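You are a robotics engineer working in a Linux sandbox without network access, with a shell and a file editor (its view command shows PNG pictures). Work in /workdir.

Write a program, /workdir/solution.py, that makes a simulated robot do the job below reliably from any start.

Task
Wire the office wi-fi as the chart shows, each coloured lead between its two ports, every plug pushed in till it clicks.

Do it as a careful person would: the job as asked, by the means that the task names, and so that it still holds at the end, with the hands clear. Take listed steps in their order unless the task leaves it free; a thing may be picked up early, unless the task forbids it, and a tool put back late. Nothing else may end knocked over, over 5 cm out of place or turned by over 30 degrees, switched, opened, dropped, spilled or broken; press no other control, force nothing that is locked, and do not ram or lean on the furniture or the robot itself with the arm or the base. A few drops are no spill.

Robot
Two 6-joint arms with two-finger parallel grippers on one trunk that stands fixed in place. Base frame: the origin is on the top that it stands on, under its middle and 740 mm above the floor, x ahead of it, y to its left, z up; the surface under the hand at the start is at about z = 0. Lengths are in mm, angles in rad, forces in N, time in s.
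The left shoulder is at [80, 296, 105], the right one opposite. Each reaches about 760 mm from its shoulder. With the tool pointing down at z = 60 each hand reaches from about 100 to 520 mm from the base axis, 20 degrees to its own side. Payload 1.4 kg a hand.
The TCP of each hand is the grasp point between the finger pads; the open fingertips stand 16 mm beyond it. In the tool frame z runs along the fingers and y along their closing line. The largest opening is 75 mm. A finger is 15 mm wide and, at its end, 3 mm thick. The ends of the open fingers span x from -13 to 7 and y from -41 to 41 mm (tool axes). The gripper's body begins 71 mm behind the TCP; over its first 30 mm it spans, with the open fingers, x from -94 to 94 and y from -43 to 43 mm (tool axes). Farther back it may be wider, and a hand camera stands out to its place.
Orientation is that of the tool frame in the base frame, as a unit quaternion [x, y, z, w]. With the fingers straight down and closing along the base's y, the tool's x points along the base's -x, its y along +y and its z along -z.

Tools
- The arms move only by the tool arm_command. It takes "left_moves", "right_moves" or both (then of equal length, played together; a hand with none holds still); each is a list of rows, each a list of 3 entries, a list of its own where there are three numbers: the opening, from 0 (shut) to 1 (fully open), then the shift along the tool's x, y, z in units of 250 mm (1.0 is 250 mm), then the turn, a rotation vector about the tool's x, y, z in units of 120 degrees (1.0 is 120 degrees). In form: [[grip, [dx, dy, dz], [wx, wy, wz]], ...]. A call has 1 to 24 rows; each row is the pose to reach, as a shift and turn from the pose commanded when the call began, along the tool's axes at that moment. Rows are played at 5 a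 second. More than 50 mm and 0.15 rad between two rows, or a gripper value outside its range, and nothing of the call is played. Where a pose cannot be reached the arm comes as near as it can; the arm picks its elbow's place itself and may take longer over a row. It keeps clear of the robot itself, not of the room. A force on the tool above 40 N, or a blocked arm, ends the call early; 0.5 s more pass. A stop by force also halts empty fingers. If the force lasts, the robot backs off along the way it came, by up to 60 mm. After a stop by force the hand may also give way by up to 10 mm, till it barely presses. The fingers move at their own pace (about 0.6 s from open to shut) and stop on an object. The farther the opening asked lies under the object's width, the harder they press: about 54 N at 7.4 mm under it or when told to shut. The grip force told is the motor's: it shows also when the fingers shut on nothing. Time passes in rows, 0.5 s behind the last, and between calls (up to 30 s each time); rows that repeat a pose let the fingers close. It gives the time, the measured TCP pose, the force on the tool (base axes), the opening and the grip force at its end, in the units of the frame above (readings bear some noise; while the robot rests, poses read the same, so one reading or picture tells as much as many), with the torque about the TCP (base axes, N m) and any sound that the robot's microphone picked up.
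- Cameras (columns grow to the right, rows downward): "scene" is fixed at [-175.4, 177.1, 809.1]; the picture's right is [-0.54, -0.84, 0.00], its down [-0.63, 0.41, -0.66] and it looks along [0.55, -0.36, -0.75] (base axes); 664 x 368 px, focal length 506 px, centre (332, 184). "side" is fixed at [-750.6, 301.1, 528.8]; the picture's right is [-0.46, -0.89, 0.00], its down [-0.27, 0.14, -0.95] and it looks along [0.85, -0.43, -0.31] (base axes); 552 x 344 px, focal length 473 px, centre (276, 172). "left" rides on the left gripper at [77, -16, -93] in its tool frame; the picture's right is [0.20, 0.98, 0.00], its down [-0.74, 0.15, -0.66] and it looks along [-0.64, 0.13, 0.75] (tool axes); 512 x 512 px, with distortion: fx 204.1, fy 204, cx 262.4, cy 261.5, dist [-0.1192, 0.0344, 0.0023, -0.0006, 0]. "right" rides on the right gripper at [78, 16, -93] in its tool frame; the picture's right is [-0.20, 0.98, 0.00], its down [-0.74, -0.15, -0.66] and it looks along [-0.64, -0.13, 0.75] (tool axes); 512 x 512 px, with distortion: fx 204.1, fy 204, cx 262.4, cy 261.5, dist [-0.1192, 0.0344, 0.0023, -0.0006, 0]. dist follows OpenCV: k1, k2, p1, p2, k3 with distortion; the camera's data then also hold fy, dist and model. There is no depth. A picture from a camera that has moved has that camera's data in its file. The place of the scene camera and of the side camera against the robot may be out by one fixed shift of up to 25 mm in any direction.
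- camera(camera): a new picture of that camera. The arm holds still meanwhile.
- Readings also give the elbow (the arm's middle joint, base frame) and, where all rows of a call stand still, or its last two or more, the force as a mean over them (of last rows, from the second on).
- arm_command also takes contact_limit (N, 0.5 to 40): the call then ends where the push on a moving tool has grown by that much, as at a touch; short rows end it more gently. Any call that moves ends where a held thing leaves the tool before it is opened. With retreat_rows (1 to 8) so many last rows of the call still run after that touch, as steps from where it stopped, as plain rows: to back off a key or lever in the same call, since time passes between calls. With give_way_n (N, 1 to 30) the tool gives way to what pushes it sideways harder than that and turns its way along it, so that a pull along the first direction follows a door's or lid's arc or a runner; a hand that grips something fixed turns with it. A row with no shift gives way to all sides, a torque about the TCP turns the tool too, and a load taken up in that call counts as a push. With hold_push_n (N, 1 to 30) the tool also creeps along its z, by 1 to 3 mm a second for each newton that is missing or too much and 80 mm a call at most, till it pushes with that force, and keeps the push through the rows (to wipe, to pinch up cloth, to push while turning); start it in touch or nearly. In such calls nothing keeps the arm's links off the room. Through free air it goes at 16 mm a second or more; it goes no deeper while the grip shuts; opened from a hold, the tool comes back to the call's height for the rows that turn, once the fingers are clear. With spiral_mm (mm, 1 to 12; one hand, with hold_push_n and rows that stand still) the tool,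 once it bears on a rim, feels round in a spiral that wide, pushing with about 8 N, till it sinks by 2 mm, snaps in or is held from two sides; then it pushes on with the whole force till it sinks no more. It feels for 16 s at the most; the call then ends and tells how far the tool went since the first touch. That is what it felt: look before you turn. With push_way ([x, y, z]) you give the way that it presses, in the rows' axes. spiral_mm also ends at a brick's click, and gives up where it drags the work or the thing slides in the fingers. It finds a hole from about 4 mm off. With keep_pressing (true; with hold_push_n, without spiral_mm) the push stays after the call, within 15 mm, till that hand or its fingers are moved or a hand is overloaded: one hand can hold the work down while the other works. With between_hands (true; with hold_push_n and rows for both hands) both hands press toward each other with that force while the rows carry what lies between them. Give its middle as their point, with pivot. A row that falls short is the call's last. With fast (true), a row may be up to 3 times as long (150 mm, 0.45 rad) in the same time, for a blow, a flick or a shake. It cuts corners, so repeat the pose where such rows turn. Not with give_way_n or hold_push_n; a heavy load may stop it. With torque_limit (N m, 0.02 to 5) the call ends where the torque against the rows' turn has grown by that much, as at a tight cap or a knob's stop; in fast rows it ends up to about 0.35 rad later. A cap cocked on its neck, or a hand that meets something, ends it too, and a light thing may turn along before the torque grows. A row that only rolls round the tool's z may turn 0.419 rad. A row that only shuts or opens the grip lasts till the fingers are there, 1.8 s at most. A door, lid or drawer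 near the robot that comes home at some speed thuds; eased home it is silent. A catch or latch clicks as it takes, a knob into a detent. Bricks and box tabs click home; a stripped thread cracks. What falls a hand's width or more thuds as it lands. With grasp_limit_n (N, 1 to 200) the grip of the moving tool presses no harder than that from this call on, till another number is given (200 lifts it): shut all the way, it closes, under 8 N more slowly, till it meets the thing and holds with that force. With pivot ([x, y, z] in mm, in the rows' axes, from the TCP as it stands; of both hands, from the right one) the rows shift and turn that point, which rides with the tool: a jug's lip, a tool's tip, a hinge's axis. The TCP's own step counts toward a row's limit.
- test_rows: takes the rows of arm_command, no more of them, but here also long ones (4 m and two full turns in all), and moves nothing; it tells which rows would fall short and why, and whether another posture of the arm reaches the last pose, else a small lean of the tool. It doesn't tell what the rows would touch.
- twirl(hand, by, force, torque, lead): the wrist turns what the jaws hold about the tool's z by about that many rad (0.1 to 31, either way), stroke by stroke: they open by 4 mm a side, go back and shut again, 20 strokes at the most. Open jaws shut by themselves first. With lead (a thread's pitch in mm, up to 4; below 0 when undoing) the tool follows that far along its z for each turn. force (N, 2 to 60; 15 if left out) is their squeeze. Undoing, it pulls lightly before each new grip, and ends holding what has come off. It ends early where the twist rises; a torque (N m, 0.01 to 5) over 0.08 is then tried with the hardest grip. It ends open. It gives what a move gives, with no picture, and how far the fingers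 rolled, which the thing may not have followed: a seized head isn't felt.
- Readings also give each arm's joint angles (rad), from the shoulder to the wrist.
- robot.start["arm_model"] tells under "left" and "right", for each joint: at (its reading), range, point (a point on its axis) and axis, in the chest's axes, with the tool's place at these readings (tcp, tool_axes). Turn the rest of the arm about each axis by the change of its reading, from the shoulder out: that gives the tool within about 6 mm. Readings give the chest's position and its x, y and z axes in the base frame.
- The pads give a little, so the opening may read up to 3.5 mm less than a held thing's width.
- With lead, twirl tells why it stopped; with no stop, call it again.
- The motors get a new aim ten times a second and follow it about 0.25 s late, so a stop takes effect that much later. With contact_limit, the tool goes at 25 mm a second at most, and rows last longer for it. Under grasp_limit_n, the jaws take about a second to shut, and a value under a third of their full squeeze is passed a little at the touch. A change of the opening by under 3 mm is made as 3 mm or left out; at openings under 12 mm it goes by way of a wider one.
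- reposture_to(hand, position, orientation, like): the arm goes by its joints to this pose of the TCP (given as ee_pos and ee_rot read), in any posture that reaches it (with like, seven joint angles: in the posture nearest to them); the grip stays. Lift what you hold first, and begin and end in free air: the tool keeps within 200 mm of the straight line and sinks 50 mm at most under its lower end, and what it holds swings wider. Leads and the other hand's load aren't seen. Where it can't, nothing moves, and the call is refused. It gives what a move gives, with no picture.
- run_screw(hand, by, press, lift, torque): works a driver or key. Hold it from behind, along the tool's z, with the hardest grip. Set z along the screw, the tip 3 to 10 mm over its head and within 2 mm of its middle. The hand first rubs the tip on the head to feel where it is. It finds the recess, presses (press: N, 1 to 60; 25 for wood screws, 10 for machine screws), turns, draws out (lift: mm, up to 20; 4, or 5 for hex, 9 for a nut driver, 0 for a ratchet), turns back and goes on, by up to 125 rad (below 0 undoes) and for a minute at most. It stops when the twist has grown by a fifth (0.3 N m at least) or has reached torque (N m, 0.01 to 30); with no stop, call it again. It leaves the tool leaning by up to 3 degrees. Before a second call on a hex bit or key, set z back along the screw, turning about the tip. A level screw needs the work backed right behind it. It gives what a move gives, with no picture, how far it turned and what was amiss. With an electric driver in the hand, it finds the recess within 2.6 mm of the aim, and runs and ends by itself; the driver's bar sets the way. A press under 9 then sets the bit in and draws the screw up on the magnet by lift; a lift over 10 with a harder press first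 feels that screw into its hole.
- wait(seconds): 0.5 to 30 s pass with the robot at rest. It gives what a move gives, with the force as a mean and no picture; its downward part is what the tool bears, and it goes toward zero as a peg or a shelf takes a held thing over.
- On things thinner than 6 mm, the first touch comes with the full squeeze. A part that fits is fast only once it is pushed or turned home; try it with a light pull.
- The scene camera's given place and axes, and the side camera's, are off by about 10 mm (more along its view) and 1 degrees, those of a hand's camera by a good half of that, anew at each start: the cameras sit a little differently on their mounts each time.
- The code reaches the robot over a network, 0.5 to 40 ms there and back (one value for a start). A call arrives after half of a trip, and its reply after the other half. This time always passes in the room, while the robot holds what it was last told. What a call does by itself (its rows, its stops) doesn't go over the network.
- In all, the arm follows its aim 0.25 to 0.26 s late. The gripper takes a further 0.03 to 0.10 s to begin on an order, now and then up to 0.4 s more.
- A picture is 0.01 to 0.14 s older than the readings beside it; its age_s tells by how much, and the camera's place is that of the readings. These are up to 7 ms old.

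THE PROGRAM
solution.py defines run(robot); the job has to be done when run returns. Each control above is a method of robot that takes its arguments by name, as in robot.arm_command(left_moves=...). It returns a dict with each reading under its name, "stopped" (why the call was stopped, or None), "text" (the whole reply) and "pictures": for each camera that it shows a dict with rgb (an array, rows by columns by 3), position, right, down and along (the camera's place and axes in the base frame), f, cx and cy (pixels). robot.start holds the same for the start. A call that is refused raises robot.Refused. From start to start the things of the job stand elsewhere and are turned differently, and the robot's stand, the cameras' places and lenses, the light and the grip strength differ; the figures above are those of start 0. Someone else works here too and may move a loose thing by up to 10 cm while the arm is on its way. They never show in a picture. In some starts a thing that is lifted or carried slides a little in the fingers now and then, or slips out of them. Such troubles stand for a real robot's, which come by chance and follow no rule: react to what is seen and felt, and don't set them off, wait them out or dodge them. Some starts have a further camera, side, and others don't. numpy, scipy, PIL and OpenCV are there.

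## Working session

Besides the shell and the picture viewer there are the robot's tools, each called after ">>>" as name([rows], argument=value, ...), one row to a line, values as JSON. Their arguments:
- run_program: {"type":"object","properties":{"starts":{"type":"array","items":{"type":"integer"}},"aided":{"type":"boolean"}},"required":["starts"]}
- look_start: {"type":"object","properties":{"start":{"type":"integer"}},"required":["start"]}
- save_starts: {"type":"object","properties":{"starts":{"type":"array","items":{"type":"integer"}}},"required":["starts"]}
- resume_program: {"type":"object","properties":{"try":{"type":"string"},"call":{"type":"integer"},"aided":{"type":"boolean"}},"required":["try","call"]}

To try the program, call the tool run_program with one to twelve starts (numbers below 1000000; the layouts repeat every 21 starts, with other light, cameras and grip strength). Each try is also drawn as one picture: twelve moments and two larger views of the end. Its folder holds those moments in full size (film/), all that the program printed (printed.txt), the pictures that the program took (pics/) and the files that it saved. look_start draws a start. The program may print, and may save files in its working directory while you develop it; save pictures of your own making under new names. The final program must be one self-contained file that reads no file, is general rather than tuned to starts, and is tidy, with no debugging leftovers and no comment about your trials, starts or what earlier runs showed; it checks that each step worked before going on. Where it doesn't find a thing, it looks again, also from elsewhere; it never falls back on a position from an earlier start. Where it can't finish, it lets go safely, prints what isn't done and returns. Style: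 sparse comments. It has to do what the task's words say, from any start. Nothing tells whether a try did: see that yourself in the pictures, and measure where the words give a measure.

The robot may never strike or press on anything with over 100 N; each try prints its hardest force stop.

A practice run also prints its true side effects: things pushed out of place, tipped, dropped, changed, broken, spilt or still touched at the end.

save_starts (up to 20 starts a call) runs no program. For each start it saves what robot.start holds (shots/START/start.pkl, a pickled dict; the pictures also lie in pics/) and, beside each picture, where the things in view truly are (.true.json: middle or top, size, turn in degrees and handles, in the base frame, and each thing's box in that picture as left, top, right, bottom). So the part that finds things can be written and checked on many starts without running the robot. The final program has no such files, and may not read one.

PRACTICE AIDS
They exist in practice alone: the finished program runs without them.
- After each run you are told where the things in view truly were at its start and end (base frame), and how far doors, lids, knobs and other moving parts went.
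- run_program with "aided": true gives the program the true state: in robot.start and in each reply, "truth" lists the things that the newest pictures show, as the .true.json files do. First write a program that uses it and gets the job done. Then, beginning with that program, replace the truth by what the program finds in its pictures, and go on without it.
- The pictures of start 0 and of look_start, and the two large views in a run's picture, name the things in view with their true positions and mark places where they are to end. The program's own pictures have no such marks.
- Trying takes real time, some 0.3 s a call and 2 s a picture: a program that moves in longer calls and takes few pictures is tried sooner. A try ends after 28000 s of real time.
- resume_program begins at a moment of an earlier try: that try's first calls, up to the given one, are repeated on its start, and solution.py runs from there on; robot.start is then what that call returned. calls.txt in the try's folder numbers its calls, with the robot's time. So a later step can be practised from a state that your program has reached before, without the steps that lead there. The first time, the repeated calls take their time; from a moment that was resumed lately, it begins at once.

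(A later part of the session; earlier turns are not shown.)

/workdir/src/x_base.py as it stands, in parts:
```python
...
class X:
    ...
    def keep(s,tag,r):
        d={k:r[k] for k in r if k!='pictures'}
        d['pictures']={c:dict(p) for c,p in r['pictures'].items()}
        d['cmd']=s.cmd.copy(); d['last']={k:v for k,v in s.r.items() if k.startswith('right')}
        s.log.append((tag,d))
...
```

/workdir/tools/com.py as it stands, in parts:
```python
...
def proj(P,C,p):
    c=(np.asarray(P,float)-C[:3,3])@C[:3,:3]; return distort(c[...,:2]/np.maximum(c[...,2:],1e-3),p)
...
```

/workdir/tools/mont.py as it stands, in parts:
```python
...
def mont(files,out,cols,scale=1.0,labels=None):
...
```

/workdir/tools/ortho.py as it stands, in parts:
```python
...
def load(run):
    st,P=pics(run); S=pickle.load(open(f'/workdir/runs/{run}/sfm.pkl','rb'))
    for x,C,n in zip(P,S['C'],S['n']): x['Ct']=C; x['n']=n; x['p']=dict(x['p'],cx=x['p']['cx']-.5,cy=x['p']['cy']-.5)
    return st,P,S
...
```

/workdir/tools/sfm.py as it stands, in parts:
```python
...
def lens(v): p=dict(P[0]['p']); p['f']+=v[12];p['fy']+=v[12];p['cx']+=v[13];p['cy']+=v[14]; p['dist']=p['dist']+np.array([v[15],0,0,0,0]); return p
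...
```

```bash
cd /workdir; cat > src/a_geom.py <<'E'
"""Wires the office wi-fi with the right arm and its hand camera.

Lengths are in mm. The desk frame has its origin under the middle of the router's front:
x runs along the row of boxes, y into their fronts, z up.
"""
import cv2
import numpy as np
from scipy.ndimage import map_coordinates
from scipy.spatial.transform import Rotation

inv = np.linalg.inv
norm = np.linalg.norm


# ---------------------------------------------------------------- geometry

def rotm(v):
    return cv2.Rodrigues(np.asarray(v, float))[0]


def rotv(R):
    return Rotation.from_matrix(R).as_rotvec()


def frame(R=None, p=(0, 0, 0)):
    T = np.eye(4)
    if R is not None:
        T[:3, :3] = R
    T[:3, 3] = p
    return T


def shift(*p):
    return frame(None, p)


def se3(v):
    return frame(rotm(v[3:6]), v[:3])


def log6(T):
    return np.r_[T[:3, 3], rotv(T[:3, :3])]


def apply(T, P):
    return np.asarray(P, float) @ T[:3, :3].T + T[:3, 3]


def heading(p, yaw, pitch=0.0, roll=0.0):
    """A frame at p whose x points along yaw and pitch degrees below the level."""
    return frame(Rotation.from_euler('ZYX', [yaw, pitch, roll], degrees=True).as_matrix(), p)


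def tool_pose(p, yaw, lean):
    """Fingers down, leaning by so many degrees so that they point toward yaw."""
    return heading(p, yaw, 180.0 - lean)


def yaw_of(T):
    return np.degrees(np.arctan2(T[1, 0], T[0, 0]))


def wrap(a):
    return (a + 180.0) % 360.0 - 180.0


def between(A, B, u):
    return A @ se3(log6(inv(A) @ B) * u)


def cuboid(x0, x1, half_y, half_z):
    return np.array([[x, y, z] for x in (x0, x1) for y in (-half_y, half_y) for z in (-half_z, half_z)], float)


class Chain:
    """The arm's nominal kinematics in the base frame."""

    def __init__(self, start):
        model = start['arm_model']['right']
        chest = frame(np.array(start['chest axes']).T, start['chest position'])
        self.used = [i for i, a in enumerate(model['axis']) if norm(a) > 0.5]
        self.zero = np.array(model['at'])[self.used]
        self.range = np.array(model['range'])[self.used]
        self.points = apply(chest, np.array(model['point'])[self.used])
        axes = np.array(model['axis'])[self.used] @ chest[:3, :3].T
        self.axes = axes / norm(axes, axis=1)[:, None]
        self.tool = chest @ frame(Rotation.from_matrix(np.array(model['tool_axes']).T).as_matrix(), model['tcp'])

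    def links(self, q):
        A, points, axes = np.eye(4), np.empty((6, 3)), np.empty((6, 3))
        for i in range(6):
            points[i], axes[i] = A[:3, :3] @ self.points[i] + A[:3, 3], A[:3, :3] @ self.axes[i]
            R = rotm(self.axes[i] * (q[i] - self.zero[i]))
            A = A @ frame(R, self.points[i] - R @ self.points[i])
        return A @ self.tool, points, axes

    def fk(self, q):
        return self.links(q)[0]

    def ik(self, T, q):
        q = np.array(q, float)
        for _ in range(40):
            M, points, axes = self.links(q)
            e = np.r_[T[:3, 3] - M[:3, 3], 200 * rotv(T[:3, :3] @ M[:3, :3].T)]
            if norm(e) < 0.05:
                return q
            J = np.vstack([np.cross(axes, M[:3, 3] - points).T, 200 * axes.T])
            step = np.linalg.solve(J.T @ J + 25 * np.eye(6), J.T @ e)
            q += step * min(1.0, 0.5 / np.abs(step).max())
        return None

    def seed(self, T):
        """Joint angles near those of the elbow-up posture that reaches T."""
        def azimuth(p):
            return np.arctan2(*(p - self.points[0])[1::-1])

        q = self.zero.copy()
        q[0] += (azimuth(T[:3, 3]) - azimuth(self.tool[:3, 3])) * self.axes[0, 2]
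        turn = self.fk(q)[:3, :3].T @ T[:3, :3]
        spin = np.arctan2(turn[1, 0] - turn[0, 1], turn[0, 0] + turn[1, 1])
        q[5] += spin * np.sign(self.axes[5] @ self.tool[:3, 2])
        return q

    def margin(self, q):
        return np.minimum(q - self.range[:, 0], self.range[:, 1] - q).min()


E
cat > src/b_cam.py <<'E'
# ---------------------------------------------------------------- camera and fingers

# Corners of a finger in the tool frame; y counts outward from its pad.
FINGER = np.array([[7.8, 24.6, -62.1], [6.0, 24.3, -51.0], [5.8, 7.5, -10.6], [5.6, 2.7, 16.5],
                   [5.5, 0, 16.5], [-6.9, 0, 16.7], [-37.4, 0, -23.3], [-80, 0, -62], [8, 0, -64]])
FINGER_EDGES = [(0, 1, 4), (1, 2, 14), (2, 3, 6), (3, 4, 1), (4, 5, 2), (5, 6, 16)]


def finger(side, width):
    return np.c_[FINGER[:, 0], side * (width / 2 + FINGER[:, 1]), FINGER[:, 2]]


class Lens:
    def __init__(self, picture):
        self.f = np.array([picture['f'], picture.get('fy', picture['f'])])
        self.c = np.array([picture['cx'], picture['cy']]) - 0.5
        self.dist = np.array(picture.get('dist', [0] * 5), float)
        self.h, self.w = picture['rgb'].shape[:2]
        K = np.array([[self.f[0], 0, self.c[0]], [0, self.f[1], self.c[1]], [0, 0, 1]])
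        grid = np.stack(np.meshgrid(np.arange(self.w), np.arange(self.h)), -1).astype(float)
        flat = cv2.undistortPointsIter(grid.reshape(-1, 1, 2), K, self.dist, None, None, (3, 30, 1e-6))
        self.rays = np.dstack([flat.reshape(self.h, self.w, 2), np.ones((self.h, self.w))])

    def project(self, P, C):
        c = (np.asarray(P, float) - C[:3, 3]) @ C[:3, :3]
        depth = np.maximum(c[..., 2], 0.2 * norm(c, axis=-1) + 1e-6)
        x, y = c[..., 0] / depth, c[..., 1] / depth
        k1, k2, p1, p2, k3 = self.dist
        r2 = x * x + y * y
        g = 1 + r2 * (k1 + r2 * (k2 + r2 * k3))
        return np.stack([x * g + 2 * p1 * x * y + p2 * (r2 + 2 * x * x),
                         y * g + p1 * (r2 + 2 * y * y) + 2 * p2 * x * y], -1) * self.f + self.c

    def inside(self, uv, border=0):
        return ((uv >= border) & (uv <= np.array([self.w, self.h]) - 1 - border)).all(-1)

    def outline(self, P, C):
        """The picture of a convex body, as a polygon."""
        c = (P - C[:3, 3]) @ C[:3, :3]
        order = cv2.convexHull((c[:, :2] / np.maximum(c[:, 2:], 1)).astype(np.float32), returnPoints=False)[:, 0]
        A, B = P[order], P[np.roll(order, -1)]
        u = np.linspace(0, 1, 5, endpoint=False)[None, :, None]
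        return self.project((A[:, None] * (1 - u) + B[:, None] * u).reshape(-1, 3), C)

    def fill(self, bodies, C):
        mask = np.zeros((self.h, self.w), np.uint8)
        for P in bodies:
            cv2.fillPoly(mask, [np.round(np.clip(self.outline(P, C), -2000, 2000) * 16).astype(np.int32)], 1, shift=4)
        return mask


def sample(image, uv):
    uv = uv.astype(np.float32)
    if uv.ndim == 2:
        return cv2.remap(image, uv[None, :, 0], uv[None, :, 1], cv2.INTER_LINEAR)[0]
    return cv2.remap(image, uv[..., 0], uv[..., 1], cv2.INTER_LINEAR)


def grow(mask, r):
    return cv2.dilate(mask.astype(np.uint8), cv2.getStructuringElement(cv2.MORPH_ELLIPSE, (2 * r + 1,) * 2))


def hand_mask(lens, mount, width):
    bodies = [finger(-1, width), finger(1, width), cuboid(-90, 10, 50 + width / 6, 12) - [0, 0, 75],
              cuboid(-80, -5, 36, 45) - [0, 0, 125]]
    return lens.fill(bodies, mount)


def find_edges(image, at, normals, reach):
    """Offsets along the normals of the steepest rise of the image, and the size of that rise."""
    steps = np.arange(-reach - 1, reach + 1.01, 0.25)
    X = at[:, None] + steps[None, :, None] * normals[:, None]
    profile = map_coordinates(image, [X[..., 1], X[..., 0]], order=1, mode='nearest')
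    rise = profile[:, 8:] - profile[:, :-8]
    k, i = np.clip(rise.argmax(1), 1, rise.shape[1] - 2), np.arange(len(at))
    a, b, c = rise[i, k - 1], rise[i, k], rise[i, k + 1]
    return steps[k + 4] + 0.25 * np.clip((a - c) / (2 * (a - 2 * b + c) - 1e-9), -1, 1), b


def jacobian(f, n, steps=(0.01, 0.01, 0.01, 1e-4, 1e-4, 1e-4)):
    f0 = f(np.zeros(n))
    return f0, np.stack([(f(np.eye(n)[i] * steps[i]) - f0) / steps[i] for i in range(n)], -1)


MOUNT_SPREAD = np.array([4.0, 4.0, 7.0, 0.008, 0.008, 0.008])


def fit_mount(lens, nominal, greys, width):
    """The camera's true place in the tool frame, from the fingers' outline; also its information matrix."""
    image = cv2.GaussianBlur(np.percentile(greys, 75, axis=0), (0, 0), 0.7)
    points, along = [], []
    for side in (-1, 1):
        Q = finger(side, width)
        for a, b, n in FINGER_EDGES[side < 0:]:
            points += [Q[a] + (Q[b] - Q[a]) * (k + 1) / (n + 1) for k in range(n)]
            along += [(Q[b] - Q[a]) * -side * 0.01] * n
    points, along = np.array(points), np.array(along)

    def outline(v):
        at = lens.project(points, nominal @ se3(v))
        d = lens.project(points + along, nominal @ se3(v)) - at
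        return at, np.c_[d[:, 1], -d[:, 0]] / norm(d, axis=1)[:, None]

    def contrast(v):
        at, normals = outline(v)
        return np.minimum(sample(soft, at + 2 * normals) - sample(soft, at - 2 * normals), 0.4).sum()

    soft = cv2.GaussianBlur(np.log(image + 15).astype(np.float32), (0, 0), 1.5)
    v = max((np.array([x, y, z, 0, 0, 0.0]) for x in range(-12, 13, 2) for y in range(-12, 13, 2)
             for z in range(-18, 19, 6)), key=contrast)
    for reach in (6, 4, 3, 2, 2, 2):
        at, normals = outline(v)
        offset, rise = find_edges(image, at, normals, reach)
        target = at + offset[:, None] * normals
        for _ in range(3):
            r, J = jacobian(lambda d: ((outline(v + d)[0] - target) * normals).sum(1), 6)
            w = (rise > 8) / ((0.15 * reach) ** 2 + r * r)
            H = J.T @ (J * w[:, None])
            v -= np.linalg.solve(H + np.diag(MOUNT_SPREAD ** -2), J.T @ (w * r) + v / MOUNT_SPREAD ** 2)
    return v, H / 2 + np.diag(MOUNT_SPREAD ** -2)


E
cat > src/c_row.py <<'E'
# ---------------------------------------------------------------- the row of boxes

PORT_Z = 35.0
# name: (x, label, height of its letters, light letters, round)
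PORTS = {
    'power unit 12 V OUT': (-320, '12 V OUT', 7.1, True, True),
    'fibre modem LAN': (-200, 'LAN', 11.7, False, False),
    'router 12 V IN': (-81, '12 V IN', 8.95, True, True),
    'router WAN': (-27, 'WAN', 11.7, True, False),
    'router LAN 1': (27, 'LAN 1', 10.4, True, False),
    'router LAN 2': (81, 'LAN 2', 10.3, True, False),
    'access point LAN': (200, 'LAN', 11.7, False, False),
    'print server LAN': (330, 'LAN', 11.7, False, False),
}
CHART = {
    'red': ('power unit 12 V OUT', 'router 12 V IN'),
    'yellow': ('fibre modem LAN', 'router WAN'),
    'blue': ('router LAN 1', 'access point LAN'),
    'green': ('router LAN 2', 'print server LAN'),
}
# middle, half width, depth, height
BOXES = [(-320, 35, 85, 66), (-200, 55, 85, 66), (0, 115, 105, 68), (200, 55, 85, 66), (330, 45, 75, 66)]


def arc(x, y, rx, ry, a0, a1):
    return [(x + rx * np.cos(a), y + ry * np.sin(a)) for a in np.radians(np.linspace(a0, a1, 14))]


# Bold capitals 688 high: advance, and strokes as (thickness, path).
GLYPHS = {
    ' ': (278, []),
    'L': (611, [(144, [(139, -99), (139, 787)]), (111, [(139, 55), (530, 55)])]),
    'A': (722, [(138, [(60, -99), (361, 740), (662, -99)]), (108, [(200, 230), (520, 230)])]),
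    'N': (722, [(128, [(131, -99), (131, 787)]), (128, [(591, -99), (591, 787)]), (140, [(150, 688), (570, 0)])]),
    'W': (944, [(140, [(50, 787), (265, 0), (473, 688), (680, 0), (895, 787)])]),
    'V': (667, [(140, [(45, 787), (334, 0), (622, 787)])]),
    'I': (278, [(144, [(139, -99), (139, 787)])]),
    'O': (778, [(132, arc(389, 344, 280, 290, 0, 360))]),
    'U': (722, [(136, [(132, 787)] + arc(359, 260, 227, 205, 180, 360) + [(586, 787)])]),
    'T': (611, [(144, [(305, -99), (305, 640)]), (111, [(60, 633), (550, 633)])]),
    'E': (667, [(144, [(139, -99), (139, 787)])] + [(111, [(139, y), (560, y)]) for y in (55, 347, 633)]),
    'R': (722, [(144, [(139, -99), (139, 787)]), (150, [(400, 290), (670, -99)]),
                (120, [(139, 630)] + arc(400, 473, 185, 157, 90, -90) + [(139, 316)])]),
    '1': (556, [(138, [(302, 50), (302, 787)]), (102, [(110, 51), (480, 51)]), (100, [(110, 575), (260, 660)])]),
    '2': (556, [(120, arc(275, 490, 165, 145, 170, -35) + [(105, 100), (100, 55), (460, 55)])]),
}
DECAL_RES = 0.25


class Decal:
    """A printed mark on a box: a picture of it in the x-y plane of its frame."""

    def __init__(self, name, pose, image):
        self.name, self.pose, self.image = name, pose, image.astype(np.float32)
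        self.half = np.array(image.shape[::-1]) * DECAL_RES / 2
        self.corners = apply(pose, np.c_[np.array([[-1, -1], [1, -1], [1, 1], [-1, 1]]) * self.half, np.zeros(4)])


def lettering(text, height):
    canvas, x = np.zeros((86, 130 * len(text)), np.uint8), 0
    for letter in text:
        advance, strokes = GLYPHS[letter]
        for thickness, path in strokes:
            cv2.polylines(canvas, [np.int32(np.array(path) * 2 + [2 * x, 0])], False, 255, round(thickness / 8), shift=4)
        x += advance
    used = np.nonzero(canvas.any(0))[0]
    k = height / 86 / DECAL_RES
    ink = cv2.resize(canvas[:, used[0]:used[-1] + 1], None, fx=k, fy=k, interpolation=cv2.INTER_AREA)
    return np.pad(ink / 255.0, 12)


def socket_mark(is_round, rimmed):
    y, x = np.abs(np.mgrid[-37:38, -45:46] * DECAL_RES)
    outside = np.hypot(x, y) - 3.1 if is_round else np.maximum(x - 6.6, y - 4.6)
    if rimmed:
        return np.clip((0.6 - np.abs(outside - 0.5)) / DECAL_RES, 0, 1)
    return np.clip(outside / DECAL_RES + 0.5, 0, 1) - 1


def make_decals():
    decals = [Decal('router', shift(0, 22, 68), lettering('ROUTER', 16))]
    for name, (x, text, height, light, is_round) in PORTS.items():
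        decals.append(Decal('label', heading((x, 0, PORT_Z + 19.3), 0, 0, 90), lettering(text, height) * (1 if light else -1)))
        decals.append(Decal(name, heading((x, 0, PORT_Z), 0, 0, 90), socket_mark(is_round, name.startswith('router'))))
    return decals


def match_decal(lens, grey, clear, C, decal, reach):
    """Where a decal shows near its expected place: a point on it, that point's pixel and the match's quality."""
    eye = inv(decal.pose) @ C
    corners = lens.project(decal.corners, C)
    if eye[2, 3] < 15 or not lens.inside(corners.mean(0), 4):
        return None
    edges = np.array([corners[1] - corners[0], corners[3] - corners[0]]).T / (2 * decal.half)
    if np.linalg.svd(edges)[1][1] < 0.33:
        return None
    x0, y0 = np.maximum(np.floor(corners.min(0)).astype(int), 0)
    x1, y1 = np.minimum(np.ceil(corners.max(0)).astype(int) + 1, [lens.w, lens.h])
    rays = cv2.resize(lens.rays[y0:y1, x0:x1], None, fx=3, fy=3, interpolation=cv2.INTER_LINEAR) @ eye[:3, :3].T
    spot = eye[:2, 3] + rays[..., :2] * (eye[2, 3] / np.maximum(-rays[..., 2:], 1e-3))
    uv = (spot + decal.half) / DECAL_RES - 0.5
    model = cv2.resize(cv2.GaussianBlur(sample(decal.image, uv), (0, 0), 2.0), (x1 - x0, y1 - y0), interpolation=cv2.INTER_AREA)
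    spot = spot[1::3, 1::3]
    window = (np.abs(spot) < decal.half).all(-1).astype(np.float32)
    energy = np.abs(model) * window * clear[y0:y1, x0:x1]
    if energy.sum() < 0.4 * np.abs(decal.image).sum() * DECAL_RES ** 2 * abs(np.linalg.det(edges)):
        return None
    region = np.s_[y0:y1 + 2 * reach, x0:x1 + 2 * reach]
    image, valid = np.pad(grey, reach)[region], np.pad(clear, reach)[region].astype(np.float32)
    image = (image - image.mean()) * valid

    def corr(a, b):
        return cv2.matchTemplate(a, b, cv2.TM_CCORR).astype(float)

    n = np.maximum(corr(valid, window), 1)
    si, sm = corr(image, window), corr(valid, model * window)
    spread = np.maximum(corr(image * image, window) - si * si / n, n) * np.maximum(corr(valid, model * model * window) - sm * sm / n, 1e-3)
    score = (corr(image, model * window) - si * sm / n) / np.sqrt(spread) * (n > 0.35 * window.sum())
    j, i = np.unravel_index(score.argmax(), score.shape)
    if score[j, i] < 0.6 or not (0 < i < 2 * reach and 0 < j < 2 * reach):
        return None
    s = score[j - 1:j + 2, i - 1:i + 2]
    cross = (s[2, 2] + s[0, 0] - s[0, 2] - s[2, 0]) / 4
    curve = np.array([[s[1, 0] + s[1, 2] - 2 * s[1, 1], cross], [cross, s[0, 1] + s[2, 1] - 2 * s[1, 1]]])
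    fine = -np.linalg.solve(curve - 1e-4 * np.eye(2), [(s[1, 2] - s[1, 0]) / 2, (s[2, 1] - s[0, 1]) / 2])
    point = apply(decal.pose, np.r_[(spot * energy[..., None]).sum((0, 1)) / energy.sum(), 0])
    return point, lens.project(point, C) + [i - reach, j - reach] + np.clip(fine, -1, 1), score[j, i]


def find_router(lens, grey, C, decals):
    """Searches a picture for the router's front: the score and the desk frame in the frame of C."""
    res, model = 1.25, np.zeros((144, 880), np.float32)
    for d in decals:
        if abs(d.pose[0, 3]) < 100 and d.name != 'router':
            h, w = d.image.shape
            x, y = round((d.pose[0, 3] + 110) / DECAL_RES - w / 2), round((d.pose[2, 3] - 28) / DECAL_RES - h / 2)
            part = model[max(y, 0):y + h, x:x + w]
            part += d.image[max(-y, 0):][:len(part)] * (1 if d.name == 'label' else 0.5)
    model = cv2.GaussianBlur(cv2.resize(model, None, fx=DECAL_RES / res, fy=DECAL_RES / res, interpolation=cv2.INTER_AREA), (0, 0), 1.3)
    image = np.log(grey + 20)
    x, z = np.meshgrid(np.arange(-330, 330, res), np.arange(-15, 110, res))
    facing = np.degrees(np.arctan2(C[1, 2], C[0, 2]))

    def attempt(distance, yaw, roll):
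        plane = heading((*C[:2, 3], 0), facing - 90 + yaw) @ shift(0, distance, 0) @ heading((0, 0, 0), 0, roll)
        flat = sample(image, lens.project(apply(plane, np.dstack([x, 0 * x, z])), C))
        _, score, _, (i, j) = cv2.minMaxLoc(cv2.matchTemplate(cv2.GaussianBlur(flat, (0, 0), 0.9), model, cv2.TM_CCOEFF_NORMED))
        return score, plane @ shift(x[0, i] - res / 2 + 110, 0, z[j, 0] - res / 2 - 28), (distance, yaw, roll)

    tries = [attempt(d, yaw, roll) for d in np.geomspace(110, 380, 22) for yaw in range(-18, 25, 7) for roll in (-2, 2)]
    best = max(tries, key=lambda t: t[0])
    for step in (1.0, 1.0, 0.5, 0.5):
        for axis in np.diag([best[2][0] * 0.025, 3.0, 1.5]) * step:
            best = max([best] + [attempt(*(best[2] + axis * sign)) for sign in (-1, 1)], key=lambda t: t[0])
    return best[:2]


E
cat > tools/t_acq.py <<'E'
import sys,pickle,time
exec(''.join(open(f'/workdir/src/{n}.py').read() for n in ('a_geom','b_cam','c_row')))
np.set_printoptions(suppress=True,precision=2,linewidth=200)
PP=pickle.load(open('/workdir/view/PP.pkl','rb')); D=make_decals()
p=dict(PP[0]['p']);p['cx']+=.5;p['cy']+=.5; lens=Lens(p)
Mn=inv(PP[0]['T'])@PP[0]['C']
for k in (0,28,56):
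    G=[x['rgb'].astype(np.float32).mean(2) for x in PP[k+2:k+7]]
    t=time.time(); v,H=fit_mount(lens,Mn,G,75); print(v*[1,1,1,57.3,57.3,57.3],np.sqrt(np.diag(inv(H)))*[1,1,1,57.3,57.3,57.3],time.time()-t)
    for j in (4,5,6):
        x=PP[k+j]; t=time.time(); s,W=find_router(lens,x['rgb'].astype(np.float32).mean(2),x['C'],D); print(s,W[:3,3],yaw_of(W),log6(inv(x['Ct'])@inv(W)@x['C'])*[1,1,1,57.3,57.3,57.3],time.time()-t)
res={}
for x in PP:
    if x['n']<60: continue
    g=x['rgb'].astype(np.float32).mean(2); clear=1-grow(hand_mask(lens,Mn,75),9)
    for i,d in enumerate(D):
        m=match_decal(lens,g,clear,x['Ct'],d,4)
        if m:
            J=jacobian(lambda v:lens.project(m[0]+v,x['Ct']),3)[1]; res.setdefault(i,[]).append((J,m[1]-lens.project(m[0],x['Ct']),m[2]))
for i,r in sorted(res.items()):
    J=np.vstack([a[0] for a in r]); e=np.concatenate([a[1] for a in r]); s=np.linalg.lstsq(J,e,rcond=None)[0]
    print(D[i].name,len(r),s,'rms',np.median(abs(e-J@s)).round(2),'ncc',np.percentile([a[2] for a in r],[10,50,90]))
E
python3 tools/t_acq.py
```

```text
[ 6.04  0.63 -1.91  0.4   0.18 -0.14] [0.77 0.28 0.29 0.15 0.3  0.14] 0.14561176300048828
1.0 [ 190.03 -131.07   32.71] -35.70943411597022 [-113.06  -14.47  107.45   -1.39  -10.19    4.5 ] 1.2345337867736816
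1.0 [126.07 -65.5   -7.31] -35.740211537843244 [-199.24   37.13  109.67   -1.71  -10.34    4.74] 1.2903428077697754
1.0 [ 343.17 -362.86  -26.73] -70.21594982961426 [129.92  14.7   71.     2.03  23.01  -3.64] 1.288992166519165
[ 0.63 -2.04  5.34  0.18 -0.22  0.34] [0.74 0.24 0.23 0.14 0.3  0.14] 0.14853692054748535
1.0 [ 191.05 -129.61   -8.56] -35.53768203142802 [-97.22  42.3  138.66  -3.23  -9.99   3.48] 1.3077590465545654
1.0 [127.84 -65.79  -3.57] -35.653754597761036 [-184.44   51.31  149.91   -3.61   -9.79    4.15] 1.158052921295166
1.0 [ 84.03 -41.33 -41.8 ] -28.63310635621112 [-217.62   93.05  146.52   -4.58  -16.69    6.27] 1.1567180156707764
[ 1.81 -6.16  4.55 -0.33 -0.65 -0.59] [0.73 0.25 0.25 0.15 0.29 0.14] 0.12662100791931152
1.0 [ 192.61 -128.08   32.71] -35.86468584436577 [-101.35   -1.53  150.1    -4.06   -7.79    4.45] 1.0828382968902588
1.0 [144.12 -75.64 -37.93] -35.56376609285843 [-164.5    77.65  145.28   -4.2    -7.88    5.21] 1.0503315925598145
1.0 [64.86 -0.8  21.42] -35.90281397796236 [-273.43   29.05  174.32   -4.04   -7.59    6.13] 1.073676347732544
router 17 [0.32 0.07 1.23] rms 0.07 ncc [0.92 0.94 0.96]
label 20 [0.49 0.14 0.01] rms 0.25 ncc [0.71 0.75 0.85]
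power unit 12 V OUT 19 [ 0.43 -0.58  0.32] rms 0.17 ncc [0.9  0.93 0.95]
label 39 [ 0.    0.34 -0.06] rms 0.11 ncc [0.92 0.96 0.97]
fibre modem LAN 40 [ 0.19 -0.45  0.26] rms 0.08 ncc [0.98 0.99 0.99]
label 52 [-0.11  0.01  0.19] rms 0.11 ncc [0.91 0.94 0.96]
router 12 V IN 52 [ 0.09 -0.79  0.55] rms 0.11 ncc [0.77 0.85 0.9 ]
label 61 [-0.77 -0.17  0.31] rms 0.13 ncc [0.88 0.91 0.94]
router WAN 64 [ 0.   -0.9   0.57] rms 0.09 ncc [0.78 0.83 0.89]
label 68 [ 0.22 -0.22  0.3 ] rms 0.11 ncc [0.9  0.94 0.96]
router LAN 1 68 [-0.05 -0.98  0.61] rms 0.11 ncc [0.76 0.83 0.89]
label 65 [ 0.07 -0.33  0.34] rms 0.08 ncc [0.91 0.95 0.97]
router LAN 2 68 [-0.09 -1.07  0.64] rms 0.1 ncc [0.76 0.83 0.89]
label 51 [-0.51 -0.62  0.37] rms 0.1 ncc [0.9  0.94 0.96]
access point LAN 52 [-0.34 -1.49  0.74] rms 0.13 ncc [0.96 0.98 0.99]
label 27 [-0.87 -1.11  0.56] rms 0.21 ncc [0.9  0.91 0.95]
print server LAN 31 [-0.65 -1.83  0.86] rms 0.25 ncc [0.96 0.97 0.99]
```

```bash
cd /workdir; python3 - <<'E'
import re
s=open('src/c_row.py').read()
s=s.replace("""    x, z = np.meshgrid(np.arange(-330, 330, res), np.arange(-15, 110, res))
""","""    x, z = np.meshgrid(np.arange(-330, 330, res), np.arange(-15, 110, res))
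    grain = np.random.default_rng(0).normal(0, 0.03, x.shape).astype(np.float32)
""").replace("cv2.GaussianBlur(flat, (0, 0), 0.9), model","cv2.GaussianBlur(flat, (0, 0), 0.9) + grain, model")
open('src/c_row.py','w').write(s)
E
python3 tools/t_acq.py | head -12
cat > tools/t_model.py <<'E'
import sys,pickle,time
exec(''.join(open(f'/workdir/src/{n}.py').read() for n in ('a_geom','b_cam','c_row')))
np.set_printoptions(suppress=True,precision=2,linewidth=200)
PP=pickle.load(open('/workdir/view/PP.pkl','rb')); D=make_decals()
p=dict(PP[0]['p']);p['cx']+=.5;p['cy']+=.5; lens=Lens(p); U=np.array([1,1,1,57.3,57.3,57.3])
runs=[]
for k,run in zip((0,28,56),('004_start0','004_start12','004_start19')):
    st=pickle.load(open(f'/workdir/runs/{run}/log.pkl','rb'))[0][1]; P=PP[k:k+28]
    Mn=inv(P[0]['T'])@P[0]['C']; Mn=Mn@se3(np.mean([log6(inv(Mn)@inv(x['T'])@x['C']) for x in P],0))
    v,H=fit_mount(lens,Mn,[x['rgb'].astype(np.float32).mean(2) for x in P],75)
    clear=1-grow(hand_mask(lens,Mn@se3(v),75),3)
    for i,x in enumerate(P):
        g=x['rgb'].astype(np.float32).mean(2); x['dir']=np.sign(x['q']-P[max(i-1,0)]['q'])
        x['obs']=[(j,*m) for j,d in enumerate(D) for m in [match_decal(lens,g,clear,x['Ct'],d,5)] if m]
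        del x['rgb'],x['p']
    runs.append(dict(ch=Chain(st).__dict__,P=P,Mn=Mn,v=v,H=H))
pickle.dump((p,runs),open('/workdir/view/obs.pkl','wb'))
print([[len(x['obs']) for x in r['P']] for r in runs])
E
python3 tools/t_model.py
cat > tools/t_model2.py <<'E'
import sys,pickle,time
exec(''.join(open(f'/workdir/src/{n}.py').read() for n in ('a_geom','b_cam','c_row')))
np.set_printoptions(suppress=True,precision=2,linewidth=200)
p,runs=pickle.load(open('/workdir/view/obs.pkl','rb')); lens=Lens(p); D=make_decals(); U=np.array([1,1,1,57.3,57.3,57.3])
def twist(pt,ax,C):  # camera-frame twist of a unit turn about an axis
    R=C[:3,:3].T; return np.r_[R@np.cross(ax,C[:3,3]-pt),R@ax]
def feats(ch,x):
    T,pts,axs=ch.links(x['q']); C=x['C']; F={}
    ms=[(1.2,(pts[1]+pts[2])/2,2),(.9,(pts[2]+pts[3])/2,3),(.4,pts[3],3),(.4,pts[4],5),(.7,apply(T,[-44,0,-100]),6)]
    tau=np.array([sum(m*np.cross(c-pts[i],[0,0,-9.81e-3])@axs[i] for m,c,l in ms if l>i) for i in range(6)]); x['tau']=tau
    tw=[twist(pts[i],axs[i],C) for i in range(6)]
    F['off']=np.array(tw[1:]).T*.03
    F['sag']=np.array([tw[i]*tau[i] for i in range(1,6)]).T*.01
    F['dir']=np.array([tw[i]*x['dir'][i] for i in range(6)]).T*.003
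    F['sgn']=np.array([tw[i]*np.tanh(tau[i]/.05) for i in range(3,6)]).T*.005
    F['gain']=np.array([tw[i]*(x['q'][i]-ch.zero[i]) for i in range(6)]).T*.01
    F['sin']=np.array([tw[i]*f(x['q'][i]) for i in range(6) for f in (np.sin,np.cos)]).T*.005
    F['sin2']=np.array([tw[i]*f(2*x['q'][i]) for i in range(6) for f in (np.sin,np.cos)]).T*.003
    L=[];A=[]
    for i in range(5):
        a=axs[i]; b=np.cross(a,axs[i+1]) if abs(a@axs[i+1])<.9 else np.cross(a,pts[i+1]-pts[i]); b/=norm(b)
        for e in (a,b,np.cross(a,b)): L.append(np.r_[C[:3,:3].T@e,0,0,0]); A.append(twist(pts[i+1],e,C))
    F['len']=np.array(L).T*1.; F['axis']=np.array(A).T*.003
    return F
def run(use,eps=(.1,.1,.1,.0005,.0005,.0005),show=False):
    ND=len(D)*3; Hs=np.eye(ND)/1.**2; gs=np.zeros(ND); const=0; keep=[]
    for r in runs:
        ch=Chain.__new__(Chain); ch.__dict__=r['ch']; P=[x for x in r['P'] if len(x['obs'])>=3]
        B=P[5]['Ct']@inv(P[5]['C']@se3(r['v'])); rows=[]
        for x in P:
            if 'F' not in x:
                x['F']=feats(ch,x); C0=B@x['C']@se3(r['v'])
                x['F']['base']=jacobian(lambda v:log6(inv(C0)@se3(v)@C0),6)[1]*[50,50,50,.1,.1,.1]
                X=np.array([o[1] for o in x['obs']]); uv=np.array([o[2] for o in x['obs']])
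                e,J=jacobian(lambda v:(lens.project(X,x['Ct']@se3(v))-uv).ravel(),6); Jd=np.zeros((len(e),ND))
                for k,o in enumerate(x['obs']): Jd[2*k:2*k+2,3*o[0]:3*o[0]+3]=jacobian(lambda v:lens.project(o[1]+v,x['Ct']),3)[1]
                x['lin']=(e,J,Jd,log6(inv(x['Ct'])@C0)); x['w']=np.ones(len(e))
            e,J,Jd,d0=x['lin']; A=np.hstack([np.linalg.cholesky(inv(r['H']))*(1 if 'free' not in use else 10),x['F']['base']]+[x['F'][u] for u in use if u!='free'])
            S=np.diag(.13**2/x['w'])+J@np.diag(np.square(eps))@J.T; Lw=inv(np.linalg.cholesky(S)); const+=np.linalg.slogdet(S)[1]
            rows.append((Lw@(e+J@d0),Lw@J@A,Lw@Jd,A,x,S))
        e,A,Jd=[np.concatenate([a[i] for a in rows]) for i in range(3)]
        H=A.T@A+np.eye(A.shape[1]); Hi=inv(H); const+=np.linalg.slogdet(H)[1]+e@e-e@A@Hi@A.T@e
        Hs+=Jd.T@Jd-Jd.T@A@Hi@A.T@Jd; gs+=Jd.T@e-Jd.T@A@Hi@A.T@e; keep.append((e,A,Jd,Hi,rows))
    d=-np.linalg.solve(Hs,gs); nll=(const+gs@d+np.linalg.slogdet(Hs)[1])/2
    for e,A,Jd,Hi,rows in keep:
        th=-Hi@A.T@(e+Jd@d); E=[]
        for _,_,_,Ax,x,S in rows:
            e,J,Jd,d0=x['lin']; r=e+J@(d0+Ax@th)+Jd@d; ep=-np.diag(np.square(eps))@J.T@np.linalg.solve(S,r); r=r+J@ep; E.append(ep)
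            if show: x['w']=1/(1+(r/.3)**2)
        if show>1:
            i=12; print('mount',th[:6])
            for u in use:
                if u=='free': continue
                n=x['F'][u].shape[1]; print(' ',u,th[i:i+n],'+-',np.sqrt(np.diag(Hi))[i:i+n]) if n<7 else 0; i+=n
            print('  eps',np.std(E,0)*U)
    if show>1: print(d.reshape(-1,3).T)
    return nll
allf=['off','sag','dir','sgn','gain','sin','len','axis']
for _ in range(3): run(allf,show=1)
print('all',run(allf,show=2))
print('off',run(['off']))
for u in allf[1:]+['sin2','free']: print('off+',u,round(run(['off',u])),' all-',round(run([a for a in allf if a!=u] if u in allf else allf+[u])))
for k in (.1,.3,1,2,4): print(k,run(allf,np.array((.1,.1,.1,.0005,.0005,.0005))*k))
E
python3 tools/t_model2.py
```

```text
[ 6.04  0.63 -1.91  0.4   0.18 -0.14] [0.77 0.28 0.29 0.15 0.3  0.14] 0.14267826080322266
0.9184956550598145 [ 374.24 -140.77    4.19] -49.709434115970225 [-11.2   -4.6   12.45   0.05   3.42   1.17] 1.3003966808319092
0.9285576343536377 [ 373.63 -136.14    1.21] -49.740211537843244 [-15.1   -2.05   1.8   -0.29   3.26   1.35] 1.2497854232788086
0.9460433125495911 [ 375.7  -135.91   -0.5 ] -49.21594982961425 [-10.95  -1.57  -7.17  -0.9    2.65   0.88] 1.258321762084961
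[ 0.63 -2.04  5.34  0.18 -0.22  0.34] [0.74 0.24 0.23 0.14 0.3  0.14] 0.14330363273620605
0.9319772720336914 [408.17 -97.6    9.69] -44.037682031428034 [  7.79  -9.01 -11.64  -2.57  -1.98  -0.23] 1.2880728244781494
0.9410594701766968 [403.96 -98.63  15.31] -45.153754597761036 [  3.77 -12.85  -4.08  -2.95  -0.88  -0.25] 1.2786650657653809
0.9169209599494934 [392.8  -99.41  19.92] -42.63310635621112 [ 15.1  -19.91   8.42  -3.93  -3.58  -0.55] 1.3021435737609863
[ 1.81 -6.16  4.55 -0.33 -0.65 -0.59] [0.73 0.25 0.25 0.15 0.29 0.14] 0.14020752906799316
0.942550778388977 [403.84 -94.69  13.4 ] -42.864685844365766 [  3.98 -16.27 -10.92  -3.88  -1.36   0.17] 1.2933878898620605
0.944212019443512 [400.12 -96.37  15.49] -45.563766092858444 [ -6.67 -16.98  -0.79  -3.63   1.45   0.39] 1.2591931819915771
0.9480825662612915 [394.81 -93.45  15.1 ] -42.902813977962346 [  5.67 -20.34   1.86  -4.23  -1.38   0.38] 1.261054277420044
[[7, 11, 6, 10, 12, 15, 15, 12, 12, 11, 9, 12, 8, 12, 8, 5, 4, 9, 11, 7, 8, 10, 10, 14, 13, 12, 10, 8], [7, 11, 8, 12, 12, 14, 16, 14, 14, 9, 11, 10, 13, 8, 9, 4, 5, 9, 10, 8, 10, 10, 10, 14, 13, 12, 14, 10], [6, 10, 8, 12, 12, 14, 16, 15, 14, 13, 11, 12, 12, 9, 9, 5, 4, 9, 9, 8, 10, 10, 10, 13, 13, 14, 13, 8]]
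mount [-1.51  0.91 -1.48  0.47 -0.38 -0.26]
  off [ 0.56  0.31 -0.36 -0.28 -0.88] +- [0.34 0.35 0.27 0.17 0.14]
  sag [ 0.08 -0.07  0.42  2.72 -0.  ] +- [0.11 0.15 0.33 0.71 1.  ]
  dir [-1.06 -0.28 -0.21 -0.32 -0.76 -0.5 ] +- [0.07 0.05 0.05 0.05 0.09 0.07]
  sgn [ 0.09  0.43 -0.  ] +- [0.98 0.08 1.  ]
  gain [ 0.09 -0.27  0.04 -0.53  0.66 -0.34] +- [0.31 0.73 0.42 0.48 0.47 0.32]
  eps [0.11 0.07 0.1  0.03 0.04 0.02]
mount [ 0.91 -0.35 -0.96  0.03 -0.86 -0.19]
  off [ 0.05  0.22  0.82 -0.1  -1.51] +- [0.34 0.36 0.28 0.17 0.14]
  sag [ 0.04  0.15  0.43  1.38 -0.  ] +- [0.12 0.16 0.35 0.72 1.  ]
  dir [-1.06 -0.18 -0.08 -0.09 -0.64 -0.35] +- [0.07 0.06 0.05 0.05 0.09 0.07]
  sgn [ 0.19  0.08 -0.  ] +- [0.99 0.08 1.  ]
  gain [-0.02 -0.03 -0.8  -0.23 -0.29 -0.25] +- [0.32 0.73 0.43 0.48 0.48 0.33]
  eps [0.05 0.06 0.05 0.02 0.02 0.02]
mount [-1.63  0.3  -0.61  0.29  0.27  0.34]
  off [-0.07 -0.    0.37  0.47 -0.36] +- [0.35 0.37 0.28 0.17 0.15]
  sag [ 0.19  0.25  0.79  2.21 -0.  ] +- [0.12 0.16 0.36 0.72 1.  ]
  dir [-0.71 -0.33 -0.31 -0.26 -0.44 -0.3 ] +- [0.07 0.07 0.06 0.06 0.09 0.07]
  sgn [ 0.18  0.2  -0.  ] +- [0.99 0.08 1.  ]
  gain [ 0.1  -0.78 -0.07 -0.18 -0.13 -0.4 ] +- [0.31 0.74 0.43 0.48 0.48 0.33]
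  eps [0.07 0.07 0.06 0.03 0.03 0.02]
[[ 0.38  0.65  0.63  0.44  0.59  0.2   0.38 -0.54  0.21  0.38  0.08  0.13 -0.1  -0.69 -0.52 -1.38 -1.2 ]
 [ 0.16 -0.   -0.45  0.13 -0.36  0.15 -0.35  0.2  -0.24  0.29 -0.17  0.34 -0.19  0.39 -0.14  0.35 -0.19]
 [ 0.96 -0.27  0.03 -0.33  0.01 -0.27  0.12 -0.23  0.07 -0.26  0.06 -0.26  0.12 -0.27  0.1  -0.18  0.21]]
all -2199.799134266326
off -962.3445003669892
off+ sag -1393  all- -2191
off+ dir -1624  all- -1882
off+ sgn -1004  all- -2191
off+ gain -1397  all- -2209
off+ sin -1431  all- -2201
off+ len -1361  all- -2187
off+ axis -1295  all- -2183
off+ sin2 -1418  all- -2186
off+ free -1172  all- -2201
0.1 -1150.8206686123744
0.3 -1665.5126174867478
1 -2199.99630541025
2 -2227.630780262958
4 -2123.949842948296
```

```bash
cd /workdir; python3 - <<'E'
s=open('tools/t_model2.py').read()
s=s[:s.index("allf=[")]
s=s.replace("    L=[];A=[]\n","""    qm=ch.ik(C@inv(r_Mn[0]),x['q']); lag=ch.ik(x['cmd'],x['q'])-qm; x['lag']=lag
    F['lag']=np.array([tw[i]*lag[i] for i in range(6)]).T*1.
    F['lags']=np.array([tw[i]*np.tanh(lag[i]/.0005) for i in range(6)]).T*.003
    L=[];A=[]
""").replace("        B=P[5]","        r_Mn[0]=r['Mn']; B=P[5]").replace("def run(","r_Mn=[0]\ndef run(")
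s+='''
allf=['off','sag','dir','sgn','len','axis','sin']
for _ in range(3): run(allf,show=1)
for u in (['dir'],['lag'],['lags'],['dir','lag'],['dir','lags']): print(u,[round(run(['off','sag','sgn','len','axis','sin']+u,np.array((.1,.1,.1,.0005,.0005,.0005))*k)) for k in (1,1.5,2)])
for x in runs[0]['P'][1:12]: print(x['dir'],x['lag']*1000,x['tau'])
for u in (['off','dir'],['off','dir','sag'],['off','dir','sag','sgn'],['off','dir','sag','len'],['off','dir','sag','axis'],['off','dir','sag','sin'],['off','dir','sag','sgn','len']): print(u,round(run(u,np.array((.1,.1,.1,.0005,.0005,.0005))*1.5)))
run(['off','dir','sag','sgn','len'],np.array((.1,.1,.1,.0005,.0005,.0005))*1.5,2)
'''
exec(s)
E
```

```text
['dir'] [-2209, -2247, -2238]
['lag'] [-1904, -2054, -2103]
['lags'] [-1970, -2097, -2134]
['dir', 'lag'] [-2167, -2200, -2192]
['dir', 'lags'] [-2178, -2211, -2202]
[-1. -1.  1. -1. -1. -1.] [-2.54 -8.25  1.52  4.27 -2.2  -2.02] [0.   4.25 5.32 0.57 0.03 0.  ]
[-1.  1. -1. -1. -1. -1.] [ 1.88  1.93 -5.42  0.32 -0.12 -3.01] [0.   9.43 5.3  0.55 0.26 0.  ]
[ 1. -1.  1. -1.  1.  1.] [ 4.2  -2.65  1.73 -4.46  6.62  2.45] [0.   7.01 5.45 0.63 0.24 0.  ]
[ 1. -1.  1. -1.  1.  1.] [11.29 -1.76  2.68 -8.4   8.09  7.9 ] [0.   4.75 5.55 0.72 0.21 0.  ]
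[ 1. -1.  1. -1.  1.  1.] [ 4.18  2.36 -0.3  -5.96  4.13 -0.26] [0.   2.84 5.67 0.85 0.14 0.  ]
[ 1. -1.  1. -1.  1.  1.] [ 9.82 -5.22  5.06 -4.32 16.93  7.31] [0.   1.8  5.74 0.94 0.05 0.  ]
[ 1.  1.  1. -1.  1.  1.] [  5.86   5.72 -10.85   2.19   9.39   4.87] [ 0.    1.86  5.73  0.93 -0.06  0.  ]
[ 1.  1. -1.  1.  1.  1.] [ 5.91  4.13 -1.6   3.86  8.46  4.63] [ 0.    2.82  5.68  0.86 -0.14  0.  ]
[-1.  1. -1. -1. -1. -1.] [-0.93 -3.99  4.73 -3.61 -6.09 -2.67] [ 0.    4.75  5.36  0.67 -0.09  0.  ]
[-1. -1.  1. -1. -1. -1.] [-0.84 -5.44 12.14 -8.53 -6.82 -2.95] [ 0.    4.03  5.43  0.71 -0.04  0.  ]
[-1. -1.  1. -1. -1. -1.] [ 0.55 -6.19  0.9   3.17 -0.46 -0.6 ] [0.   3.92 5.42 0.72 0.03 0.  ]
['off', 'dir'] -1889
['off', 'dir', 'sag'] -2209
['off', 'dir', 'sag', 'sgn'] -2213
['off', 'dir', 'sag', 'len'] -2249
['off', 'dir', 'sag', 'axis'] -2229
['off', 'dir', 'sag', 'sin'] -2228
['off', 'dir', 'sag', 'sgn', 'len'] -2253
mount [-0.96  0.68 -1.75  0.55 -0.85 -0.29]
  off [ 0.49  0.5  -0.39 -0.55 -0.86] +- [0.15 0.31 0.21 0.03 0.09]
  dir [-1.09 -0.19 -0.11 -0.21 -0.75 -0.54] +- [0.07 0.07 0.06 0.06 0.1  0.08]
  sag [ 0.07 -0.06  0.93  1.76 -0.  ] +- [0.01 0.15 0.19 0.37 1.  ]
  sgn [-0.11  0.4  -0.01] +- [0.98 0.09 1.  ]
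  eps [0.16 0.09 0.14 0.03 0.05 0.04]
mount [ 1.17 -0.63 -0.74 -0.2  -0.77 -0.01]
  off [ 0.19  0.23  1.04 -0.27 -1.54] +- [0.15 0.32 0.21 0.03 0.09]
  dir [-1.04 -0.18 -0.08 -0.11 -0.61 -0.32] +- [0.07 0.07 0.07 0.06 0.1  0.08]
  sag [ 0.06 -0.    0.63  2.32 -0.  ] +- [0.01 0.15 0.21 0.37 1.  ]
  sgn [ 0.25  0.13 -0.01] +- [0.99 0.09 1.  ]
  eps [0.08 0.09 0.07 0.03 0.04 0.02]
mount [-1.6   0.72 -0.78  0.34  0.19  0.36]
  off [ 0.38 -0.27  0.69  0.46 -0.34] +- [0.15 0.32 0.21 0.03 0.09]
  dir [-0.75 -0.32 -0.3  -0.26 -0.4  -0.29] +- [0.07 0.08 0.07 0.07 0.1  0.08]
  sag [ 0.08  0.27  0.55  1.96 -0.  ] +- [0.01 0.15 0.21 0.38 1.  ]
  sgn [ 0.22  0.14 -0.01] +- [0.98 0.09 1.  ]
  eps [0.11 0.08 0.1  0.03 0.04 0.03]
[[ 0.31  0.28  0.26  0.2   0.35  0.05  0.24 -0.64  0.12  0.31  0.03  0.12 -0.1  -0.53 -0.35 -0.84 -0.65]
 [ 0.66  0.21 -0.67  0.31 -0.6   0.34 -0.58  0.38 -0.49  0.46 -0.41  0.51 -0.43  0.6  -0.35  0.64 -0.31]
 [ 0.49 -0.29 -0.01 -0.35 -0.03 -0.28  0.09 -0.22  0.05 -0.26  0.04 -0.25  0.1  -0.26  0.07 -0.2   0.14]]
```

```bash
cd /workdir/tools; python3 - <<'E'
from ortho2 import *
PP=pickle.load(open('/workdir/view/PP.pkl','rb'))
out=[]
# start 0: desk frame origin in the base frame
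W=np.eye(4); W[:3,:3]=rotm([0,0,np.radians(-45)]); W[:3,3]=[362,-131,0]; Wi=np.linalg.inv(W)
T=[t for t in PP[5]['truth']+PP[7]['truth']+PP[1]['truth'] if 'plug' in t['name']]
T={tuple(t['centre']):t for t in T}; T=sorted(T.values(),key=lambda t:t['name'])
tiles=[]
for t in T:
    c=Wi[:3,:3]@t['centre']+Wi[:3,3]; b=[]
    for x in PP[:28]:
        if x['n']<60: continue
        uv=proj(c,x['Ct'],x['p']); d=(c-x['Ct'][:3,3])@x['Ct'][:3,:3]
        if 45<uv[0]<467 and 40<uv[1]<230 and d[2]>30: b.append((np.linalg.norm(d),uv,x))
    b.sort(key=lambda a:a[0])
    for _,uv,x in b[:2]:
        im=cv2.getRectSubPix(x['rgb'],(100,100),tuple(uv)); tiles.append(cv2.resize((np.clip(im/200,0,1)**.7*255).astype(np.uint8),None,fx=3.5,fy=3.5,interpolation=cv2.INTER_CUBIC)[...,::-1].copy())
mont(tiles[:15],'/workdir/view/m0.png',5)
E
```

```text
(no output)
```

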